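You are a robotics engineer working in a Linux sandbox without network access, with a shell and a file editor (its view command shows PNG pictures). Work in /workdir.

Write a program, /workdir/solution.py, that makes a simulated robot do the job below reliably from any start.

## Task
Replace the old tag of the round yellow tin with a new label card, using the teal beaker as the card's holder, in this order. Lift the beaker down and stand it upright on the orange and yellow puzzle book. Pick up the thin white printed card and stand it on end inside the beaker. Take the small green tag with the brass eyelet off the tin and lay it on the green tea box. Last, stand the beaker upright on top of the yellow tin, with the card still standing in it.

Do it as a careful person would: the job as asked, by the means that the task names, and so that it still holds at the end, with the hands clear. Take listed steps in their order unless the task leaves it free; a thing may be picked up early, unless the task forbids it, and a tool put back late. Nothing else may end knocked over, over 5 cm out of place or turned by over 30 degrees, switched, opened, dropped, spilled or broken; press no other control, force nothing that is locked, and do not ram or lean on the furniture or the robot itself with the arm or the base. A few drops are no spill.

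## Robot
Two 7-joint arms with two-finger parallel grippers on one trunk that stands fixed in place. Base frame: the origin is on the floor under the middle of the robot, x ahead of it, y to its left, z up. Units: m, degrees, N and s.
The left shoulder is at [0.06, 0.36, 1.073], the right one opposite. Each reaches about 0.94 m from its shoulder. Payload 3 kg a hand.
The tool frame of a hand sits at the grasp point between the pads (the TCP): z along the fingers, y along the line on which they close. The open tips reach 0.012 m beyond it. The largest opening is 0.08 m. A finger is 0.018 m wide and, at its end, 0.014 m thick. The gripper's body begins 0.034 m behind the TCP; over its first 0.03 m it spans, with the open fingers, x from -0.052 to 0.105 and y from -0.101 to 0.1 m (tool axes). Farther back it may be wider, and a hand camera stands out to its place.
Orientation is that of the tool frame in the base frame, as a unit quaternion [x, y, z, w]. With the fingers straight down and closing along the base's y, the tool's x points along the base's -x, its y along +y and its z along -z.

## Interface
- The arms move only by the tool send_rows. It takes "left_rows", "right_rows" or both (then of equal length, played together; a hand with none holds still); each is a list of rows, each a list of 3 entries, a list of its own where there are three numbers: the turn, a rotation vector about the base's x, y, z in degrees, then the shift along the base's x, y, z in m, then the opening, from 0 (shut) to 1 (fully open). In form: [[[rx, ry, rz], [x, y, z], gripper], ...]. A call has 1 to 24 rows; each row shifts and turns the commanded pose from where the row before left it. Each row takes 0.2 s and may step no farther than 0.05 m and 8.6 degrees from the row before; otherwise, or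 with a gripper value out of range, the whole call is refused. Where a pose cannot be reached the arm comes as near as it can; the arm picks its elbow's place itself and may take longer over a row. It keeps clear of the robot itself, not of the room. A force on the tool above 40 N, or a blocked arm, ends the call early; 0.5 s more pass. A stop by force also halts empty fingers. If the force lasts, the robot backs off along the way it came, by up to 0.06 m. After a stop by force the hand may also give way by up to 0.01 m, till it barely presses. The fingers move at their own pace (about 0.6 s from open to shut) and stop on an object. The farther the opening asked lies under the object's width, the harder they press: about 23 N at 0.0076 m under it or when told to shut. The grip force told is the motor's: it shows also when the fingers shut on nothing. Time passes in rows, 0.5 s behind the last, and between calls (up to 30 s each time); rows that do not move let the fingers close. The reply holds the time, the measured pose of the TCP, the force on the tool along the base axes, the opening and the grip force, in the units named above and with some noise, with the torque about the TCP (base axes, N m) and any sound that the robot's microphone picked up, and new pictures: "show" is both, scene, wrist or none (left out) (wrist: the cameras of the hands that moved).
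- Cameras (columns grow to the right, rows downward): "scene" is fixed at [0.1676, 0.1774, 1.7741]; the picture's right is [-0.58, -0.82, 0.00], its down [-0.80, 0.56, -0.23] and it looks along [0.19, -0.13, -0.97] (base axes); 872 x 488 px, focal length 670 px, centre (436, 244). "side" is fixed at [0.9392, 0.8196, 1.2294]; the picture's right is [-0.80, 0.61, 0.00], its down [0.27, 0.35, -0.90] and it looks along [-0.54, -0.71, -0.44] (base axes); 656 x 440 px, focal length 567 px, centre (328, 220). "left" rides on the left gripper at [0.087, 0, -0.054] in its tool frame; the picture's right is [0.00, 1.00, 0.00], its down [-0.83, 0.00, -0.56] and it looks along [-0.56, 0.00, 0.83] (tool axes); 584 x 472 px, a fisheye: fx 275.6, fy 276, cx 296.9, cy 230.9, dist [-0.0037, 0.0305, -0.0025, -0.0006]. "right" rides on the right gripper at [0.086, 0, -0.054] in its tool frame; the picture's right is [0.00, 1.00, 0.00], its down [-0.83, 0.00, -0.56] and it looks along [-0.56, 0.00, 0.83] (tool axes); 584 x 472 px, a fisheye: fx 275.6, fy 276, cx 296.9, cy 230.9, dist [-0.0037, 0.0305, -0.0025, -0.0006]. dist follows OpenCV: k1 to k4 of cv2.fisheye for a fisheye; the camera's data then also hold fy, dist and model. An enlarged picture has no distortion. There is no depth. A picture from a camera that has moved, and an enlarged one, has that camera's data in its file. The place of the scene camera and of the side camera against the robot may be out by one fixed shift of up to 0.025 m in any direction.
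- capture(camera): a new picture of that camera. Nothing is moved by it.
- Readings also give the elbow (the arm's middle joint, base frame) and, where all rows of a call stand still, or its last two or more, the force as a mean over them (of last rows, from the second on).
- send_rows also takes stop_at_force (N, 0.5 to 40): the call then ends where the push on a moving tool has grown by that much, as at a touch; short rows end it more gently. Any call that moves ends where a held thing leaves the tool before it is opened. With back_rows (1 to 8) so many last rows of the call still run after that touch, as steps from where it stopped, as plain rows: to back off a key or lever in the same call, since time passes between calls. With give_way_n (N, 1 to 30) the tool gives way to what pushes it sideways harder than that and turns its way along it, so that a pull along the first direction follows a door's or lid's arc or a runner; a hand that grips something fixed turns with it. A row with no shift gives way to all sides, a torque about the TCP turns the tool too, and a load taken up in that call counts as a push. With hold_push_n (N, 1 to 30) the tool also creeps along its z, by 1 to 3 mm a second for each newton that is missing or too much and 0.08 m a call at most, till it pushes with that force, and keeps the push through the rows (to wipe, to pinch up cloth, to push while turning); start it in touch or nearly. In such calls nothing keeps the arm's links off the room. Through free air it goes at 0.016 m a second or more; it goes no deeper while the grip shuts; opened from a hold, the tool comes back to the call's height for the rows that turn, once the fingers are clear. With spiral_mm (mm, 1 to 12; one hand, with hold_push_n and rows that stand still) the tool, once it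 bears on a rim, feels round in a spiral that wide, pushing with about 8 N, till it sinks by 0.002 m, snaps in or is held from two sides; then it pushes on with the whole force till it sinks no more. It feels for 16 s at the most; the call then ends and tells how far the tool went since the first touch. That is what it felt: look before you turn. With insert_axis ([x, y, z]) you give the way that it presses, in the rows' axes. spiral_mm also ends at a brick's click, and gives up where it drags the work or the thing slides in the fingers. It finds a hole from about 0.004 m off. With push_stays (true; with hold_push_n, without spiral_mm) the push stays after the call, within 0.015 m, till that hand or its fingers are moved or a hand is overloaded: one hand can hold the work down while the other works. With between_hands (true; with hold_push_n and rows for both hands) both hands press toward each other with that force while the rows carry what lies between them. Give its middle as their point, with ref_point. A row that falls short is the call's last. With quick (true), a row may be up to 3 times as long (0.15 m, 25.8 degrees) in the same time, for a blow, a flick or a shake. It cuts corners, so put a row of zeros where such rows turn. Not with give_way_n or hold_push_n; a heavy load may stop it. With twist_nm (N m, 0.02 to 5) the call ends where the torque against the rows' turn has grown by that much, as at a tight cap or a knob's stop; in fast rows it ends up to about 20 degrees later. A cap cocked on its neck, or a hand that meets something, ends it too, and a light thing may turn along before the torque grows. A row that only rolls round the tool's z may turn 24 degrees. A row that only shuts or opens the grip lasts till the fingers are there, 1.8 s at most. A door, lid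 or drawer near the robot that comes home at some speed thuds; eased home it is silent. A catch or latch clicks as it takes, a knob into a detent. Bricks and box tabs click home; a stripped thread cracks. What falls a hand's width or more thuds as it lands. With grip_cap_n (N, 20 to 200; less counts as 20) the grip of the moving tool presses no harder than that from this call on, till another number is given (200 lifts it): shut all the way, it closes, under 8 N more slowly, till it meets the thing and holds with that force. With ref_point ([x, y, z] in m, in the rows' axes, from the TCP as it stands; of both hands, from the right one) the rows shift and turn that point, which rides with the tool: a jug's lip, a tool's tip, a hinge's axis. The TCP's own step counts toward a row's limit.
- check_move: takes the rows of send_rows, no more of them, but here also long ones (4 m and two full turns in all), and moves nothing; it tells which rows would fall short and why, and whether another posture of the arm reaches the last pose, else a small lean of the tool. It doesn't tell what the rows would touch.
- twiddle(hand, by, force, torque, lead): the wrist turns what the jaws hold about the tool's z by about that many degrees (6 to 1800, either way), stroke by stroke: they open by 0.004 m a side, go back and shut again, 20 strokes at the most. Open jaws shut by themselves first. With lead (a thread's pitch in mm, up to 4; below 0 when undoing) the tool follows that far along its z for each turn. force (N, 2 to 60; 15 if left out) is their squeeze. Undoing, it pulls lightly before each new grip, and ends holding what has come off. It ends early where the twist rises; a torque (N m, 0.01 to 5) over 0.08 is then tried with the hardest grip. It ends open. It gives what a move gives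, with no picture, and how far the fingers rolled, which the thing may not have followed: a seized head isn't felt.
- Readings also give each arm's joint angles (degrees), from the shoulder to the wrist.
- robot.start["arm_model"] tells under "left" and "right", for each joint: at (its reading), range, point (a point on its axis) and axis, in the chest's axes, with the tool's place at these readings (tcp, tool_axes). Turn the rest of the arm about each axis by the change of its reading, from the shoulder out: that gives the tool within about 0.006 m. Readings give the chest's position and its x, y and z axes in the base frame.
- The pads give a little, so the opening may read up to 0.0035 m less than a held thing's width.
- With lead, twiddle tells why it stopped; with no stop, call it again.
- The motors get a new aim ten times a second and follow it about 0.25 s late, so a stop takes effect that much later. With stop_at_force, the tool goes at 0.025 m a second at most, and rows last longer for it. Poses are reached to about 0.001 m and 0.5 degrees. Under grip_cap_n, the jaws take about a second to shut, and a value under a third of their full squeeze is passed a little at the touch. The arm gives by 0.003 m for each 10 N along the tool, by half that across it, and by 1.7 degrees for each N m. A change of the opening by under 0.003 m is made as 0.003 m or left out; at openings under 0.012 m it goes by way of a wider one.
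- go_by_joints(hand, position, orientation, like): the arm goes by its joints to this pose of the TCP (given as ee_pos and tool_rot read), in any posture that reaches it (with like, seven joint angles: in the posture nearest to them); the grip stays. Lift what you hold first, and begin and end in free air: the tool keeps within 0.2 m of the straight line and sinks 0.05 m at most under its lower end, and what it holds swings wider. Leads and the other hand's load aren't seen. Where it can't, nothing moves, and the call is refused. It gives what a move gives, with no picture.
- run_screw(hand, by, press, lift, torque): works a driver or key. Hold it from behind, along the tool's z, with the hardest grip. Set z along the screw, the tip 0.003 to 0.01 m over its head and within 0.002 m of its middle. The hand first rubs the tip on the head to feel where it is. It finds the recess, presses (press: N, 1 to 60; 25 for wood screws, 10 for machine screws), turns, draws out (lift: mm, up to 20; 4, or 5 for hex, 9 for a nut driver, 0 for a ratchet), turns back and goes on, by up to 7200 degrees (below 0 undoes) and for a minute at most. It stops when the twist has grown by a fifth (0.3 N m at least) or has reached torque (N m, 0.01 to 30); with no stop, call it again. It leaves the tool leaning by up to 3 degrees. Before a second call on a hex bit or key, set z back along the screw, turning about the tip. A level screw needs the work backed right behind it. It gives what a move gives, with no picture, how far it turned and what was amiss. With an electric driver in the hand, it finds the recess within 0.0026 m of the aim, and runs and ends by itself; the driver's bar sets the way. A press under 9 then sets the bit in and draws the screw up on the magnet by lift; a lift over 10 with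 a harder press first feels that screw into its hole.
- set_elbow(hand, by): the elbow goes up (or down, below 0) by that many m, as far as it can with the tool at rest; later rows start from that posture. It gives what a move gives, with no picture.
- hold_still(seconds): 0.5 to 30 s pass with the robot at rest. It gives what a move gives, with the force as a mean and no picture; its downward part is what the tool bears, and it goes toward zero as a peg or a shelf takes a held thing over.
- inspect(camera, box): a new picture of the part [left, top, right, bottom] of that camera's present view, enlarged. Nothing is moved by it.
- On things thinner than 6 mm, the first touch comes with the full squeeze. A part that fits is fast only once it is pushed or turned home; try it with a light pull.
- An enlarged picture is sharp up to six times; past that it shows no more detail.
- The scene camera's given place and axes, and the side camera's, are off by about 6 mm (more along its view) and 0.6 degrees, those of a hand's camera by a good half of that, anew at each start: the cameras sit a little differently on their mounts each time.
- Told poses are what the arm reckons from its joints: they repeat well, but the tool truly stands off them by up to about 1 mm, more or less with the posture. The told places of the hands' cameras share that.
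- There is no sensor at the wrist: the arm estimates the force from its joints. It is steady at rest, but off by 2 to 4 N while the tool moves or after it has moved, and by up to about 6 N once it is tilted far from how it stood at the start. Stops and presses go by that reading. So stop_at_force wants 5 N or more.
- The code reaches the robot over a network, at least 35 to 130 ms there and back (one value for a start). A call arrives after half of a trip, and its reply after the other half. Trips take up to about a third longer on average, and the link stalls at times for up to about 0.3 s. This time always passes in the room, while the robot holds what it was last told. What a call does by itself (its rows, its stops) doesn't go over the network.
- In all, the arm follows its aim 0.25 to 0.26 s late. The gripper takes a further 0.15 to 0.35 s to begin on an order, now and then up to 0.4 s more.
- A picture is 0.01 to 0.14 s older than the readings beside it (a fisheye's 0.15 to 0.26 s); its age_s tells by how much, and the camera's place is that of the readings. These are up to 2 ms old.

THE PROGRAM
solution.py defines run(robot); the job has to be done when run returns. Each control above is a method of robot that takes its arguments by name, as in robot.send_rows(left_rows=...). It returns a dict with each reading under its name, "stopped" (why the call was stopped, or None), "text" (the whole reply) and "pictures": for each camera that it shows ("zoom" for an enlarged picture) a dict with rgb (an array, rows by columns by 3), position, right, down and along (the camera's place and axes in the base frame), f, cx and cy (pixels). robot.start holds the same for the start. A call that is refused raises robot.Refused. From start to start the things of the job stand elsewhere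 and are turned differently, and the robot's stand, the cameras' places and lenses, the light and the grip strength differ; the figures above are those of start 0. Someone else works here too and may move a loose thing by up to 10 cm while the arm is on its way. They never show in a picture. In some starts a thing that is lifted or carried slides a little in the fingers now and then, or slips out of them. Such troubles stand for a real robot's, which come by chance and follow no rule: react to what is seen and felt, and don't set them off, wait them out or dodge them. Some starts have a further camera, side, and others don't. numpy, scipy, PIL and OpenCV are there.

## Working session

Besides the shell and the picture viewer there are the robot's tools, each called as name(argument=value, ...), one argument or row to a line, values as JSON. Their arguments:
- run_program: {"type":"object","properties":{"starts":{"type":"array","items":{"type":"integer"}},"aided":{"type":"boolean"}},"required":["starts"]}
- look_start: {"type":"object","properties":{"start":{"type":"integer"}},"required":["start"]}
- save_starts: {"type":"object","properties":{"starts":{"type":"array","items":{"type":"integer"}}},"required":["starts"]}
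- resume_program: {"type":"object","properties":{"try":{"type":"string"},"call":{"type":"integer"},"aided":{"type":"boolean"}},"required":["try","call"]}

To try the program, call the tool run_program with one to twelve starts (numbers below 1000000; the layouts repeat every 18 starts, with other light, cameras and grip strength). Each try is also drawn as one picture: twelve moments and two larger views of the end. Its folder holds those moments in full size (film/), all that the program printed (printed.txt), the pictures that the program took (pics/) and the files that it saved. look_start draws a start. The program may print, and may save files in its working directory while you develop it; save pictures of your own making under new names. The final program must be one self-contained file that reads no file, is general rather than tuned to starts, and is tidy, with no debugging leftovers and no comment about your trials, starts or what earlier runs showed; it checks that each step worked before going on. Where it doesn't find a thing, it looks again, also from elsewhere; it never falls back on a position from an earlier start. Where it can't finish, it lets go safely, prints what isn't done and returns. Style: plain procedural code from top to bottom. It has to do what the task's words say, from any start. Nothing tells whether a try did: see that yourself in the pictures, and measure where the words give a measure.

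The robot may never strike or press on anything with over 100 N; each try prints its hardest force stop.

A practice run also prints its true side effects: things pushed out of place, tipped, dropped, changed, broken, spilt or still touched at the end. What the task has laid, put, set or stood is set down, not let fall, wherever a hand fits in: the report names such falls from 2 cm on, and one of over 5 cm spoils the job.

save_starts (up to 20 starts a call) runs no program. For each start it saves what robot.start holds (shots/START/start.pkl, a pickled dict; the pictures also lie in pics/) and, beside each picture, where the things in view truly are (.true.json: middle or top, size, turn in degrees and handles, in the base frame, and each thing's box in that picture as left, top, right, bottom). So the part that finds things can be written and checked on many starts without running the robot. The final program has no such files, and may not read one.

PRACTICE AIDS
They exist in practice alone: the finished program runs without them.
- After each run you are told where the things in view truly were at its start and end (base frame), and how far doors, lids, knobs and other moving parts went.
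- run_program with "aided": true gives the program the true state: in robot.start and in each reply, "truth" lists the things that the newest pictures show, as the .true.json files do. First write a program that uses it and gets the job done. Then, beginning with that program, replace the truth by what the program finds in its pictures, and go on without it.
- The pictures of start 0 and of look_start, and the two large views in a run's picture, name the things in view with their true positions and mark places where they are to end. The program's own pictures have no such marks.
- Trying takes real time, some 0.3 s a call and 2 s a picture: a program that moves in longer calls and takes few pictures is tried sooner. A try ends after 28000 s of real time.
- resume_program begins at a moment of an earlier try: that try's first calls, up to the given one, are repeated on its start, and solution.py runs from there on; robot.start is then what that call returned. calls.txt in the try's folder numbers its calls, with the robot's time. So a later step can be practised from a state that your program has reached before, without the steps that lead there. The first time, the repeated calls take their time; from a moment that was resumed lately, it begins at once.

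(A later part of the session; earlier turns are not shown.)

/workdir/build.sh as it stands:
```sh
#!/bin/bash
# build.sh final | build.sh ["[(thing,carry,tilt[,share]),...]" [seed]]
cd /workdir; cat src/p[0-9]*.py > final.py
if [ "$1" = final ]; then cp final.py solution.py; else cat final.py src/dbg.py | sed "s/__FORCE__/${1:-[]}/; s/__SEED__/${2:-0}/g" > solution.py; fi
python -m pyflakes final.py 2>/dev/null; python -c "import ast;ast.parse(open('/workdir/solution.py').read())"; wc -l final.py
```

run_program(
  starts=[100,112,113,114,115,116,117,118,119,120,121,122],
)

```text
start 100: the program ran to its end; ended at 248 s after 115 calls; force stops 0; side effects: none; picture: runs/042_start100/film.png
truly, at the start (base frame, m): picnic beaker middle [0.48, 0.345, 0.755], turned -90.0 degrees; puzzle book middle [0.373, -0.324, 0.634], turned -82.0 degrees; code card middle [0.53, 0.125, 0.76], turned -90.0 degrees; tarp tab with an open eyelet middle [0.745, 0.151, 0.687], turned -90.0 degrees; tea box middle [0.48, 0.345, 0.667], turned -90.0 degrees; mint tin middle [0.745, 0.151, 0.655], turned -90.0 degrees; fan rotor middle [0.821, -0.319, 0.996], turned to 0.0 degrees (shut 0.0, open 360.0); speaker key middle [0.762, -0.065, 0.716], slid to -0.0 (shut 0.0, open 0.003); cordless fan middle [0.822, -0.313, 0.867], turned -98.0 degrees; portable speaker middle [0.762, -0.065, 0.672], turned -98.0 degrees; candles box middle [0.53, 0.125, 0.695], turned -90.0 degrees; fan speed key middle [0.764, -0.26, 0.667], slid to -0.0 (shut 0.0, open 0.003)
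truly, at the end (base frame, m): picnic beaker middle [0.747, 0.151, 0.73], turned -104.0 degrees; puzzle book middle [0.373, -0.324, 0.634], turned -82.0 degrees; code card middle [0.748, 0.151, 0.735], turned 40.0 degrees; tarp tab with an open eyelet middle [0.481, 0.346, 0.712], turned -89.0 degrees; tea box middle [0.48, 0.345, 0.667], turned -90.0 degrees; mint tin middle [0.745, 0.151, 0.655], turned -90.0 degrees
truly, parts that move: fan rotor turns from 0 (shut) to 360 (open) degrees: 0 at the start, 0 to 0 on the way, 0 at the end; speaker key slides from 0 (shut) to 3 (open) mm: -0 at the start, -0 to -0 on the way, -0 at the end; fan speed key slides from 0 (shut) to 3 (open) mm: -0 at the start, -0 to -0 on the way, -0 at the end

start 112: the program ran to its end; ended at 317 s after 138 calls; force stops 0; side effects: none; picture: runs/042_start112/film.png
truly, at the start (base frame, m): picnic beaker middle [0.48, 0.345, 0.755], turned -90.0 degrees; puzzle book middle [0.373, -0.324, 0.634], turned -82.0 degrees; code card middle [0.53, 0.125, 0.76], turned -90.0 degrees; tarp tab with an open eyelet middle [0.745, 0.151, 0.687], turned -90.0 degrees; tea box middle [0.48, 0.345, 0.667], turned -90.0 degrees; mint tin middle [0.745, 0.151, 0.655], turned -90.0 degrees; candles box middle [0.53, 0.125, 0.695], turned -90.0 degrees; card box middle [0.294, 0.043, 0.662], turned -115.0 degrees
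truly, at the end (base frame, m): picnic beaker middle [0.746, 0.151, 0.73], turned -105.0 degrees; puzzle book middle [0.373, -0.324, 0.634], turned -82.0 degrees; code card middle [0.747, 0.151, 0.735], turned -31.0 degrees; tarp tab with an open eyelet middle [0.48, 0.346, 0.712], turned -5.0 degrees; tea box middle [0.48, 0.345, 0.667], turned -90.0 degrees; mint tin middle [0.745, 0.151, 0.655], turned -90.0 degrees
truly, parts that move: fan rotor turns from 0 (shut) to 360 (open) degrees: 0 at the start, 0 to 0 on the way, 0 at the end; fan speed key slides from 0 (shut) to 3 (open) mm: -0 at the start, -0 to -0 on the way, -0 at the end; speaker key slides from 0 (shut) to 3 (open) mm: -0 at the start, -0 to -0 on the way, -0 at the end
Trouble: the tag is no longer in the fingers

start 113: the program ran to its end; ended at 248 s after 113 calls; force stops 0; side effects: none; picture: runs/042_start113/film.png
truly, at the start (base frame, m): picnic beaker middle [0.53, 0.395, 0.755], turned -90.0 degrees; puzzle book middle [0.423, -0.274, 0.634], turned -82.0 degrees; code card middle [0.58, 0.175, 0.76], turned -90.0 degrees; tarp tab with an open eyelet middle [0.795, 0.201, 0.687], turned -90.0 degrees; tea box middle [0.53, 0.395, 0.667], turned -90.0 degrees; mint tin middle [0.795, 0.201, 0.655], turned -90.0 degrees; candles box middle [0.58, 0.175, 0.695], turned -90.0 degrees; fan rotor middle [0.871, -0.269, 0.996], turned to 0.0 degrees (shut 0.0, open 360.0); snack packet middle [0.506, -0.105, 0.64], turned -65.0 degrees
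truly, at the end (base frame, m): picnic beaker middle [0.797, 0.201, 0.73], turned -107.0 degrees; puzzle book middle [0.423, -0.274, 0.634], turned -82.0 degrees; code card middle [0.797, 0.201, 0.735], turned 5.0 degrees; tarp tab with an open eyelet middle [0.531, 0.394, 0.712], turned -90.0 degrees; tea box middle [0.53, 0.395, 0.667], turned -90.0 degrees; mint tin middle [0.795, 0.201, 0.655], turned -90.0 degrees
truly, parts that move: fan rotor turns from 0 (shut) to 360 (open) degrees: 0 at the start, 0 to 0 on the way, 0 at the end; fan speed key slides from 0 (shut) to 3 (open) mm: -0 at the start, -0 to -0 on the way, -0 at the end; speaker key slides from 0 (shut) to 3 (open) mm: -0 at the start, -0 to -0 on the way, -0 at the end

start 114: the program ran to its end; ended at 249 s after 113 calls; force stops 0; side effects: none; picture: runs/042_start114/film.png
truly, at the start (base frame, m): picnic beaker middle [0.48, 0.395, 0.755], turned -90.0 degrees; puzzle book middle [0.373, -0.274, 0.634], turned -82.0 degrees; code card middle [0.53, 0.175, 0.76], turned -90.0 degrees; tarp tab with an open eyelet middle [0.745, 0.201, 0.687], turned -90.0 degrees; tea box middle [0.48, 0.395, 0.667], turned -90.0 degrees; mint tin middle [0.745, 0.201, 0.655], turned -90.0 degrees; snack packet middle [0.456, -0.105, 0.64], turned -65.0 degrees; candles box middle [0.53, 0.175, 0.695], turned -90.0 degrees; fan rotor middle [0.821, -0.269, 0.996], turned to 0.0 degrees (shut 0.0, open 360.0); cordless fan middle [0.822, -0.264, 0.867], turned -98.0 degrees; speaker key middle [0.762, -0.016, 0.716], slid to -0.0 (shut 0.0, open 0.003); card box middle [0.294, 0.093, 0.662], turned -115.0 degrees; leather handbag middle [0.612, -0.293, 0.717], turned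 -140.0 degrees
truly, at the end (base frame, m): picnic beaker middle [0.748, 0.2, 0.73], turned -108.0 degrees; puzzle book middle [0.373, -0.274, 0.634], turned -82.0 degrees; code card middle [0.749, 0.202, 0.735], turned 48.0 degrees; tarp tab with an open eyelet middle [0.482, 0.396, 0.712], turned -90.0 degrees; tea box middle [0.48, 0.395, 0.667], turned -90.0 degrees; mint tin middle [0.745, 0.2, 0.655], turned -90.0 degrees
truly, parts that move: fan rotor turns from 0 (shut) to 360 (open) degrees: 0 at the start, 0 to 0 on the way, 0 at the end; speaker key slides from 0 (shut) to 3 (open) mm: -0 at the start, -0 to -0 on the way, -0 at the end; fan speed key slides from 0 (shut) to 3 (open) mm: -0 at the start, -0 to -0 on the way, -0 at the end

start 115: the program ran to its end; ended at 249 s after 113 calls; force stops 0; side effects: none; picture: runs/042_start115/film.png
truly, at the start (base frame, m): picnic beaker middle [0.48, 0.295, 0.755], turned -90.0 degrees; puzzle book middle [0.373, -0.374, 0.634], turned -82.0 degrees; code card middle [0.53, 0.075, 0.76], turned -90.0 degrees; tarp tab with an open eyelet middle [0.745, 0.101, 0.687], turned -90.0 degrees; tea box middle [0.48, 0.295, 0.667], turned -90.0 degrees; mint tin middle [0.745, 0.101, 0.655], turned -90.0 degrees; candles box middle [0.53, 0.075, 0.695], turned -90.0 degrees; card box middle [0.294, -0.007, 0.662], turned -115.0 degrees
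truly, at the end (base frame, m): picnic beaker middle [0.746, 0.101, 0.73], turned -101.0 degrees; puzzle book middle [0.373, -0.374, 0.634], turned -82.0 degrees; code card middle [0.747, 0.101, 0.735], turned -10.0 degrees; tarp tab with an open eyelet middle [0.482, 0.294, 0.712], turned -90.0 degrees; tea box middle [0.48, 0.295, 0.667], turned -90.0 degrees; mint tin middle [0.745, 0.101, 0.655], turned -90.0 degrees
truly, parts that move: fan rotor turns from 0 (shut) to 360 (open) degrees: 0 at the start, 0 to 0 on the way, 0 at the end; fan speed key slides from 0 (shut) to 3 (open) mm: -0 at the start, -0 to -0 on the way, -0 at the end; speaker key slides from 0 (shut) to 3 (open) mm: -0 at the start, -0 to -0 on the way, -0 at the end

start 116: the program ran to its end; ended at 257 s after 114 calls; force stops 0; side effects: none; picture: runs/042_start116/film.png
truly, at the start (base frame, m): picnic beaker middle [0.53, 0.295, 0.755], turned -90.0 degrees; puzzle book middle [0.423, -0.374, 0.634], turned -82.0 degrees; code card middle [0.58, 0.075, 0.76], turned -90.0 degrees; tarp tab with an open eyelet middle [0.795, 0.101, 0.687], turned -90.0 degrees; tea box middle [0.53, 0.295, 0.667], turned -90.0 degrees; mint tin middle [0.795, 0.101, 0.655], turned -90.0 degrees; card box middle [0.344, -0.007, 0.662], turned -115.0 degrees; candles box middle [0.58, 0.075, 0.695], turned -90.0 degrees
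truly, at the end (base frame, m): picnic beaker middle [0.796, 0.101, 0.73], turned -102.0 degrees; puzzle book middle [0.423, -0.374, 0.634], turned -82.0 degrees; code card middle [0.794, 0.103, 0.74], turned 143.0 degrees; tarp tab with an open eyelet middle [0.531, 0.294, 0.712], turned -90.0 degrees; tea box middle [0.53, 0.295, 0.667], turned -90.0 degrees; mint tin middle [0.795, 0.101, 0.655], turned -90.0 degrees
truly, parts that move: fan speed key slides from 0 (shut) to 3 (open) mm: -0 at the start, -0 to -0 on the way, -0 at the end; speaker key slides from 0 (shut) to 3 (open) mm: -0 at the start, -0 to -0 on the way, -0 at the end; fan rotor turns from 0 (shut) to 360 (open) degrees: 0 at the start, 0 to 0 on the way, 0 at the end

start 117: the program ran to its end; ended at 245 s after 113 calls; force stops 0; side effects: none; picture: runs/042_start117/film.png
truly, at the start (base frame, m): picnic beaker middle [0.53, 0.395, 0.755], turned -90.0 degrees; puzzle book middle [0.423, -0.274, 0.634], turned -82.0 degrees; code card middle [0.58, 0.175, 0.76], turned -90.0 degrees; tarp tab with an open eyelet middle [0.795, 0.201, 0.687], turned -90.0 degrees; tea box middle [0.53, 0.395, 0.667], turned -90.0 degrees; mint tin middle [0.795, 0.201, 0.655], turned -90.0 degrees; snack packet middle [0.506, -0.105, 0.64], turned -65.0 degrees; fan rotor middle [0.871, -0.269, 0.996], turned to 0.0 degrees (shut 0.0, open 360.0); candles box middle [0.58, 0.175, 0.695], turned -90.0 degrees; cordless fan middle [0.872, -0.264, 0.867], turned -98.0 degrees; speaker key middle [0.812, -0.016, 0.716], slid to -0.0 (shut 0.0, open 0.003); card box middle [0.344, 0.093, 0.662], turned -115.0 degrees
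truly, at the end (base frame, m): picnic beaker middle [0.795, 0.201, 0.73], turned -107.0 degrees; puzzle book middle [0.423, -0.274, 0.634], turned -82.0 degrees; code card middle [0.794, 0.201, 0.735], turned 172.0 degrees; tarp tab with an open eyelet middle [0.531, 0.395, 0.712], turned -90.0 degrees; tea box middle [0.53, 0.395, 0.667], turned -90.0 degrees; mint tin middle [0.795, 0.2, 0.655], turned -90.0 degrees
truly, parts that move: fan rotor turns from 0 (shut) to 360 (open) degrees: 0 at the start, 0 to 0 on the way, 0 at the end; speaker key slides from 0 (shut) to 3 (open) mm: -0 at the start, -0 to -0 on the way, -0 at the end; fan speed key slides from 0 (shut) to 3 (open) mm: -0 at the start, -0 to -0 on the way, -0 at the end

start 118: the program ran to its end; ended at 247 s after 113 calls; force stops 0; side effects: none; picture: runs/042_start118/film.png
truly, at the start (base frame, m): picnic beaker middle [0.48, 0.345, 0.755], turned -90.0 degrees; puzzle book middle [0.373, -0.324, 0.634], turned -82.0 degrees; code card middle [0.53, 0.125, 0.76], turned -90.0 degrees; tarp tab with an open eyelet middle [0.745, 0.151, 0.687], turned -90.0 degrees; tea box middle [0.48, 0.345, 0.667], turned -90.0 degrees; mint tin middle [0.745, 0.151, 0.655], turned -90.0 degrees; card box middle [0.294, 0.043, 0.662], turned -115.0 degrees; candles box middle [0.53, 0.125, 0.695], turned -90.0 degrees; snack packet middle [0.456, -0.155, 0.64], turned -65.0 degrees
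truly, at the end (base frame, m): picnic beaker middle [0.747, 0.151, 0.73], turned -105.0 degrees; puzzle book middle [0.373, -0.324, 0.634], turned -82.0 degrees; code card middle [0.747, 0.151, 0.735], turned -137.0 degrees; tarp tab with an open eyelet middle [0.482, 0.346, 0.712], turned -89.0 degrees; tea box middle [0.48, 0.345, 0.667], turned -90.0 degrees; mint tin middle [0.745, 0.151, 0.655], turned -90.0 degrees
truly, parts that move: fan rotor turns from 0 (shut) to 360 (open) degrees: 0 at the start, 0 to 0 on the way, 0 at the end; fan speed key slides from 0 (shut) to 3 (open) mm: -0 at the start, -0 to -0 on the way, -0 at the end; speaker key slides from 0 (shut) to 3 (open) mm: -0 at the start, -0 to -0 on the way, -0 at the end

start 119: the program ran to its end; ended at 247 s after 113 calls; force stops 0; side effects: none; picture: runs/042_start119/film.png
truly, at the start (base frame, m): picnic beaker middle [0.48, 0.345, 0.755], turned -90.0 degrees; puzzle book middle [0.373, -0.324, 0.634], turned -82.0 degrees; code card middle [0.53, 0.125, 0.76], turned -90.0 degrees; tarp tab with an open eyelet middle [0.745, 0.151, 0.687], turned -90.0 degrees; tea box middle [0.48, 0.345, 0.667], turned -90.0 degrees; mint tin middle [0.745, 0.151, 0.655], turned -90.0 degrees; fan rotor middle [0.821, -0.319, 0.996], turned to 0.0 degrees (shut 0.0, open 360.0); cordless fan middle [0.822, -0.313, 0.867], turned -98.0 degrees; speaker key middle [0.762, -0.065, 0.716], slid to -0.0 (shut 0.0, open 0.003)
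truly, at the end (base frame, m): picnic beaker middle [0.747, 0.15, 0.73], turned -105.0 degrees; puzzle book middle [0.373, -0.324, 0.634], turned -82.0 degrees; code card middle [0.747, 0.15, 0.735], turned -25.0 degrees; tarp tab with an open eyelet middle [0.48, 0.345, 0.712], turned -90.0 degrees; tea box middle [0.48, 0.345, 0.667], turned -90.0 degrees; mint tin middle [0.745, 0.151, 0.655], turned -90.0 degrees
truly, parts that move: fan rotor turns from 0 (shut) to 360 (open) degrees: 0 at the start, 0 to 0 on the way, 0 at the end; speaker key slides from 0 (shut) to 3 (open) mm: -0 at the start, -0 to -0 on the way, -0 at the end; fan speed key slides from 0 (shut) to 3 (open) mm: -0 at the start, -0 to -0 on the way, -0 at the end

start 120: the program ran to its end; ended at 250 s after 114 calls; force stops 0; side effects: none; picture: runs/042_start120/film.png
truly, at the start (base frame, m): picnic beaker middle [0.48, 0.345, 0.755], turned -90.0 degrees; puzzle book middle [0.373, -0.324, 0.634], turned -82.0 degrees; code card middle [0.53, 0.125, 0.76], turned -90.0 degrees; tarp tab with an open eyelet middle [0.745, 0.151, 0.687], turned -90.0 degrees; tea box middle [0.48, 0.345, 0.667], turned -90.0 degrees; mint tin middle [0.745, 0.151, 0.655], turned -90.0 degrees; fan rotor middle [0.821, -0.319, 0.996], turned to 0.0 degrees (shut 0.0, open 360.0); cordless fan middle [0.822, -0.314, 0.867], turned -98.0 degrees; candles box middle [0.53, 0.125, 0.695], turned -90.0 degrees; speaker key middle [0.762, -0.066, 0.716], slid to -0.0 (shut 0.0, open 0.003)
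truly, at the end (base frame, m): picnic beaker middle [0.745, 0.151, 0.73], turned -105.0 degrees; puzzle book middle [0.373, -0.324, 0.634], turned -82.0 degrees; code card middle [0.745, 0.149, 0.735], turned -115.0 degrees; tarp tab with an open eyelet middle [0.48, 0.352, 0.712], turned 0.0 degrees; tea box middle [0.48, 0.345, 0.667], turned -90.0 degrees; mint tin middle [0.745, 0.151, 0.655], turned -90.0 degrees
truly, parts that move: fan rotor turns from 0 (shut) to 360 (open) degrees: 0 at the start, 0 to 0 on the way, 0 at the end; speaker key slides from 0 (shut) to 3 (open) mm: -0 at the start, -0 to -0 on the way, -0 at the end; fan speed key slides from 0 (shut) to 3 (open) mm: -0 at the start, -0 to -0 on the way, -0 at the end

start 121: the program ran to its end; ended at 245 s after 113 calls; force stops 0; side effects: none; picture: runs/042_start121/film.png
truly, at the start (base frame, m): picnic beaker middle [0.48, 0.395, 0.755], turned -90.0 degrees; puzzle book middle [0.373, -0.274, 0.634], turned -82.0 degrees; code card middle [0.53, 0.175, 0.76], turned -90.0 degrees; tarp tab with an open eyelet middle [0.745, 0.201, 0.687], turned -90.0 degrees; tea box middle [0.48, 0.395, 0.667], turned -90.0 degrees; mint tin middle [0.745, 0.201, 0.655], turned -90.0 degrees; candles box middle [0.53, 0.175, 0.695], turned -90.0 degrees; fan rotor middle [0.821, -0.269, 0.996], turned to 0.0 degrees (shut 0.0, open 360.0); cordless fan middle [0.822, -0.263, 0.867], turned -98.0 degrees
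truly, at the end (base frame, m): picnic beaker middle [0.746, 0.201, 0.73], turned -107.0 degrees; puzzle book middle [0.373, -0.274, 0.634], turned -82.0 degrees; code card middle [0.746, 0.201, 0.735], turned -100.0 degrees; tarp tab with an open eyelet middle [0.481, 0.395, 0.712], turned -90.0 degrees; tea box middle [0.48, 0.395, 0.667], turned -90.0 degrees; mint tin middle [0.745, 0.201, 0.655], turned -90.0 degrees
truly, parts that move: fan rotor turns from 0 (shut) to 360 (open) degrees: 0 at the start, 0 to 0 on the way, 0 at the end; fan speed key slides from 0 (shut) to 3 (open) mm: -0 at the start, -0 to -0 on the way, -0 at the end; speaker key slides from 0 (shut) to 3 (open) mm: -0 at the start, -0 to -0 on the way, -0 at the end

start 122: the program ran to its end; ended at 395 s after 167 calls; force stops 0; side effects: none; picture: runs/042_start122/film.png
truly, at the start (base frame, m): picnic beaker middle [0.48, 0.345, 0.755], turned -90.0 degrees; puzzle book middle [0.373, -0.324, 0.634], turned -82.0 degrees; code card middle [0.53, 0.125, 0.76], turned -90.0 degrees; tarp tab with an open eyelet middle [0.745, 0.151, 0.687], turned -90.0 degrees; tea box middle [0.48, 0.345, 0.667], turned -90.0 degrees; mint tin middle [0.745, 0.151, 0.655], turned -90.0 degrees; candles box middle [0.53, 0.125, 0.695], turned -90.0 degrees
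truly, at the end (base frame, m): picnic beaker middle [0.747, 0.15, 0.73], turned 109.0 degrees; puzzle book middle [0.373, -0.324, 0.634], turned -82.0 degrees; code card middle [0.752, 0.153, 0.735], turned 23.0 degrees; tarp tab with an open eyelet middle [0.481, 0.346, 0.712], turned -90.0 degrees; tea box middle [0.48, 0.345, 0.667], turned -90.0 degrees; mint tin middle [0.745, 0.151, 0.655], turned -90.0 degrees
truly, parts that move: fan rotor turns from 0 (shut) to 360 (open) degrees: 0 at the start, 0 to 0 on the way, 0 at the end; fan speed key slides from 0 (shut) to 3 (open) mm: -0 at the start, -0 to -0 on the way, -0 at the end; speaker key slides from 0 (shut) to 3 (open) mm: -0 at the start, -0 to -0 on the way, -0 at the end
Trouble: the beaker is no longer in the fingers
Trouble: the beaker had to be put in the open first
```

```bash
cd /workdir; cat sm.sh; ./sm.sh 042 2>&1 | cut -c1-200 | head -90
```

```text
#!/bin/bash
# short summary of runs: sm.sh 010
for d in $(ls -d /workdir/runs/$1_start* | sort -V); do echo "== $(basename $d)"; grep -E "PRINT|40 N|left the tool|SOUND|Traceback|Error|FORCED|REFUSED" $d/log.txt | cut -c1-170; done
== 042_start100
== 042_start112
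[ 172.1] STOP call 78 stopped in row 7 (left hand): the held thing left the tool; the commanded pose is now the measured one
[ 174.0] PRINT Trouble: the tag is no longer in the fingers
== 042_start113
== 042_start114
== 042_start115
== 042_start116
== 042_start117
== 042_start118
== 042_start119
== 042_start120
== 042_start121
== 042_start122
[ 206.5] STOP call 97 stopped in row 5 (left hand): the held thing left the tool; the commanded pose is now the measured one
[ 208.3] PRINT Trouble: the beaker is no longer in the fingers
[ 295.1] PRINT Trouble: the beaker had to be put in the open first
```

```bash
cd /workdir; grep -E "PRINT|SOUND|STOP|take_hold|let_go|survey|set_down|first_reach" runs/042_start122/log.txt | cut -c1-420; echo; grep -E "PRINT|SOUND|STOP|take_hold|let_go|survey|set_down|first_reach" runs/042_start112/log.txt | cut -c1-420
```

```text
[  21.5] survey 0  -> None table 0.6301 book [ 0.3716 -0.3256  0.6346] yaw -82.0 lean 0.0 s 0.91 | tin [0.7429 0.1486 0.6551] yaw -1.8 lean 0.0 s 0.69 | tea box [0.4792 0.3436 0.6676] yaw 90.1 lean 0.0 s 0.53 | beaker [0.4801 0.344  0.7536] yaw 0.3 lean 0.0 s 0.75 | card [0.5294 0.1236 0.7601] yaw 89.9 lean 0.0 s 0.99 | tag [0.7439 0.149  0.6818] yaw 90.6 lean 0.0 s 0.83 186.9s
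[  21.5] first_reachable . beaker  -> plan left cost 0.17 (0, 20) 0   39.6s
[  64.4] take_hold left beaker  -> None  0.0s
[  74.8] STOP call 26 stopped in row 22 (left hand): touch l
[  79.9] set_down left [ 0.3719 -0.3253  0.7222] z[ 0.14 -0.31 -0.94]y[ 0.91  0.41 -0.  ]  -> True  15.9s
[  80.8] let_go 0.08  -> None  2.1s
[  89.4] first_reachable . card  -> plan right cost 2.69   z [ 0.  1. -0.] y [0. 0. 1.]  0.6s
[ 115.9] take_hold right card  -> None  0.0s
[ 141.7] let_go 0.008  -> None  3.9s
[ 154.6] first_reachable . tag  -> plan left cost 0.41   z [ 0.  0. -1.] y [0.04 1.   0.  ]  1.1s
[ 169.5] take_hold left tag  -> None  0.0s
[ 180.2] set_down left [0.4804 0.3456 0.7217] z[-0.01  0.   -1.  ]y[0.04 1.   0.  ]  -> True  18.2s
[ 181.3] let_go 0.03  -> None  3.7s
[ 187.1] first_reachable . beaker  -> plan left cost 0.17 (0, 20) 0   1.1s
[ 205.7] take_hold left beaker  -> None  0.0s
[ 206.5] STOP call 97 stopped in row 5 (left hand): the held thing left the tool; the commanded pose is now the measured one
[ 208.3] PRINT Trouble: the beaker is no longer in the fingers
[ 232.6] survey 1  -> None table 0.6301 book [ 0.3714 -0.3257  0.6346] yaw -82.0 lean 0.0 s 0.89 | tin [0.7433 0.1492 0.6551] yaw -3.5 lean 0.0 s 0.98 | tea box [0.4793 0.3437 0.6676] yaw 89.9 lean 0.0 s 0.68 | beaker [ 0.4925 -0.2283  0.6618] yaw 18.3 lean 86.5 s 0.79 | tag [0.48   0.3456 0.7068] yaw -0.3 lean 0.0 s 0.78 105.7s
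[ 232.6] first_reachable . beaker  -> plan left cost 5.23 (180, -35, 0, -0.03) 0   98.0s
[ 279.8] take_hold left beaker  -> None  0.0s
[ 288.5] STOP call 124 stopped in row 20 (left hand): touch l
[ 293.0] STOP call 125 stopped in row 3 (left hand): touch li
[ 294.1] set_down left [0.6818 0.361  0.6629] z[-0.57 -0.   -0.82]y[-0.  1. -0.]  -> True  22.2s
[ 295.1] let_go 0.08  -> None  3.5s
[ 295.1] PRINT Trouble: the beaker had to be put in the open first
[ 318.3] survey 2  -> None table 0.6301 book [ 0.3716 -0.3259  0.6346] yaw -82.0 lean 0.0 s 0.90 | tin [0.7432 0.1489 0.6551] yaw 0.6 lean 0.0 s 0.97 | tea box [0.4795 0.3434 0.6676] yaw 89.7 lean 0.0 s 0.71 | beaker [0.647  0.357  0.6593] yaw -179.8 lean 86.5 s 0.79 | tag [0.4806 0.3431 0.7068] yaw 0.7 lean 0.0 s 0.69 88.9s
[ 318.3] first_reachable . beaker  -> plan left cost 6.08 (0, -35, 0) 0   59.4s
[ 356.1] take_hold left beaker  -> None  0.0s
[ 364.0] STOP call 153 stopped in row 22 (left hand): touch l
[ 368.9] set_down left [0.7409 0.1498 0.7692] z[ 0.75 -0.23 -0.63]y[0.3  0.96 0.  ]  -> True  13.7s
[ 370.0] let_go 0.08  -> None  3.2s
[ 395.5] survey 3  -> None table 0.6301 book [ 0.3715 -0.3258  0.6346] yaw -82.1 lean 0.1 s 0.90 | tin [0.7421 0.1487 0.6551] yaw -2.0 lean 0.0 s 0.63 | tea box [0.4793 0.3434 0.6676] yaw 89.9 lean 0.0 s 0.69 | beaker [0.746  0.1485 0.7289] yaw 0.1 lean 0.0 s 0.93 | tag [0.4793 0.3439 0.7068] yaw 0.2 lean 0.0 s 0.76 60.3s

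[  20.6] survey 0  -> None table 0.6283 book [ 0.3724 -0.3245  0.6328] yaw -82.0 lean 0.0 s 0.92 | tin [0.7442 0.1508 0.6533] yaw -0.2 lean 0.0 s 0.64 | tea box [0.4786 0.3459 0.6658] yaw 90.1 lean 0.0 s 0.62 | beaker [0.4793 0.3459 0.7538] yaw 0.5 lean 0.0 s 0.73 | card [0.5295 0.1259 0.7595] yaw 90.1 lean 0.0 s 0.99 | tag [0.7437 0.1514 0.6806] yaw 90.2 lean 0.0 s 0.94 227.8s
[  20.6] first_reachable . beaker  -> plan left cost 0.17 (0, 20) 0   49.6s
[  64.1] take_hold left beaker  -> None  0.0s
[  74.8] STOP call 26 stopped in row 23 (left hand): touch l
[  80.0] set_down left [ 0.3731 -0.3225  0.7222] z[ 0.14 -0.31 -0.94]y[ 0.91  0.42 -0.  ]  -> True  18.0s
[  81.2] let_go 0.08  -> None  3.7s
[  90.1] first_reachable . card  -> plan right cost 2.50   z [-0.  1.  0.] y [0. 0. 1.]  0.5s
[ 117.3] take_hold right card  -> None  0.0s
[ 142.8] let_go 0.008  -> None  2.7s
[ 155.7] first_reachable . tag  -> plan left cost 0.66   z [ 0.  0. -1.] y [0.73 0.68 0.  ]  1.9s
[ 171.2] take_hold left tag  -> None  0.0s
[ 172.1] STOP call 78 stopped in row 7 (left hand): the held thing left the tool; the commanded pose is now the measured one
[ 174.0] PRINT Trouble: the tag is no longer in the fingers
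[ 198.5] survey 1  -> None table 0.6283 book [ 0.3725 -0.3244  0.6328] yaw -81.8 lean 0.0 s 0.80 | tin [0.7439 0.1514 0.6533] yaw -1.0 lean 0.0 s 0.99 | tea box [0.479  0.3457 0.6658] yaw 90.0 lean 0.0 s 0.77 | beaker [ 0.3727 -0.3256  0.6864] yaw -0.4 lean 0.0 s 0.89 | tag [0.6965 0.2754 0.6306] yaw 87.9 lean 0.0 s 0.95 89.3s
[ 198.5] first_reachable . tag  -> plan left cost 0.91   z [ 0.  0. -1.] y [0.79 0.61 0.  ]  59.5s
[ 237.8] take_hold left tag  -> None  0.0s
[ 244.9] STOP call 104 stopped in row 17 (left hand): touch l
[ 248.9] STOP call 105 stopped in row 4 (left hand): touch li
[ 250.2] set_down left [0.4787 0.3452 0.7222] z[-0.  0. -1.]y[-0.65  0.76  0.  ]  -> True  23.7s
[ 251.4] let_go 0.03  -> None  3.7s
[ 258.1] first_reachable . beaker  -> plan left cost 0.17 (0, 20) 0   0.5s
[ 277.4] take_hold left beaker  -> None  0.0s
[ 285.9] STOP call 125 stopped in row 23 (left hand): touch l
[ 291.2] set_down left [0.7454 0.1519 0.7657] z[ 0.33 -0.1  -0.94]y[ 0.29  0.96 -0.01]  -> True  14.9s
[ 292.2] let_go 0.08  -> None  2.5s
[ 317.3] survey 2  -> None table 0.6283 book [ 0.3722 -0.3243  0.6328] yaw -82.0 lean 0.0 s 0.90 | tin [0.7432 0.1514 0.6533] yaw 0.9 lean 0.0 s 0.62 | tea box [0.4791 0.3458 0.6658] yaw 89.9 lean 0.0 s 0.83 | beaker [0.7451 0.1513 0.7276] yaw 0.3 lean 0.0 s 0.95 | tag [0.4783 0.3469 0.705 ] yaw 0.2 lean 0.0 s 0.97 61.1s
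```

View /workdir/runs/042_start122/film.png

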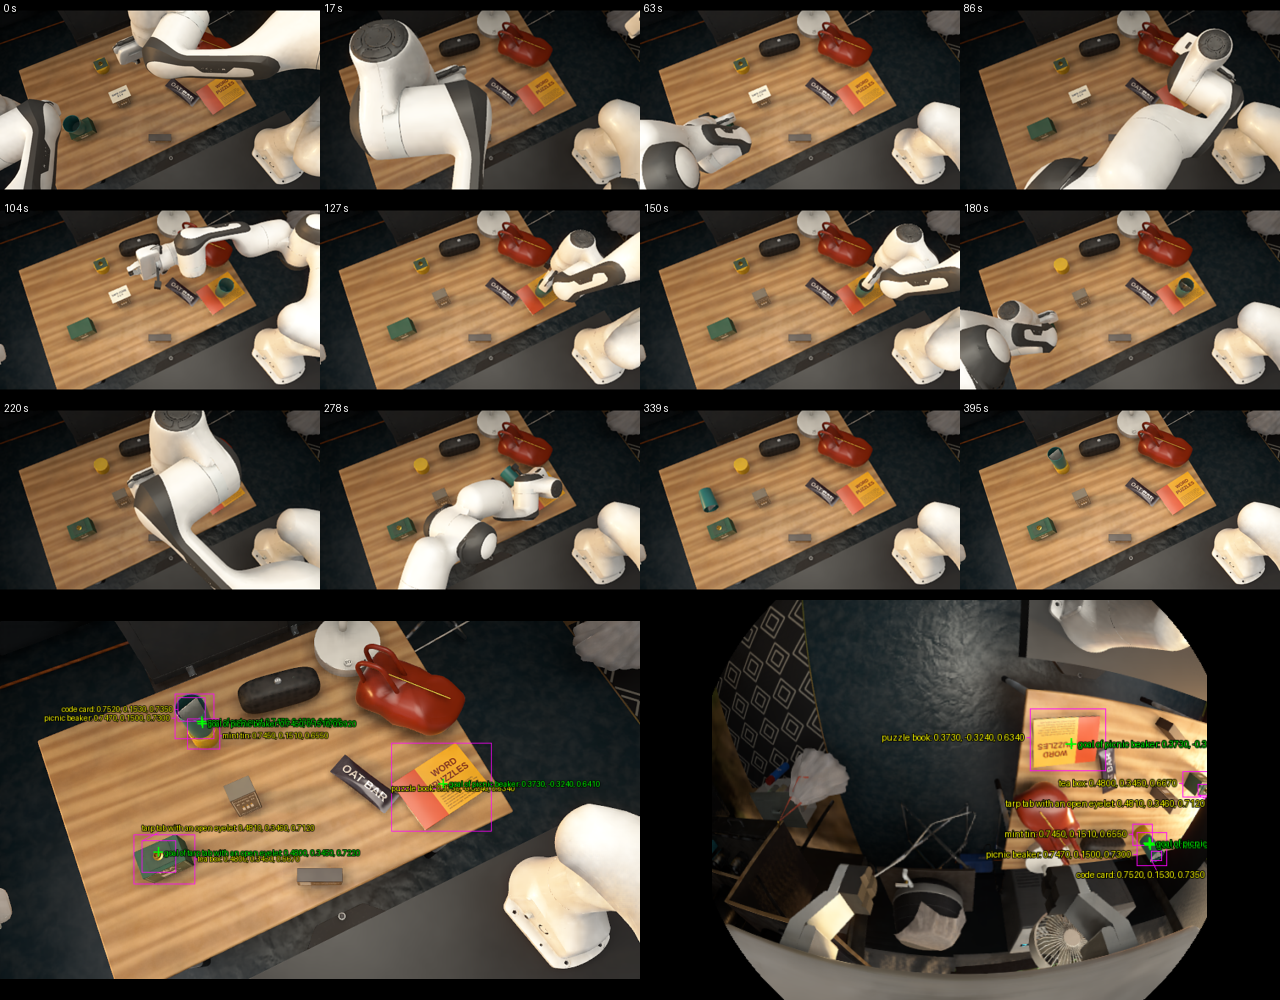

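```bash
cd /workdir; ./build.sh final; cmp final.py solution.py && echo same; grep -nE "open\(|pickle|truth|debug|TODO" solution.py
```

```text
1405 final.py
same
```

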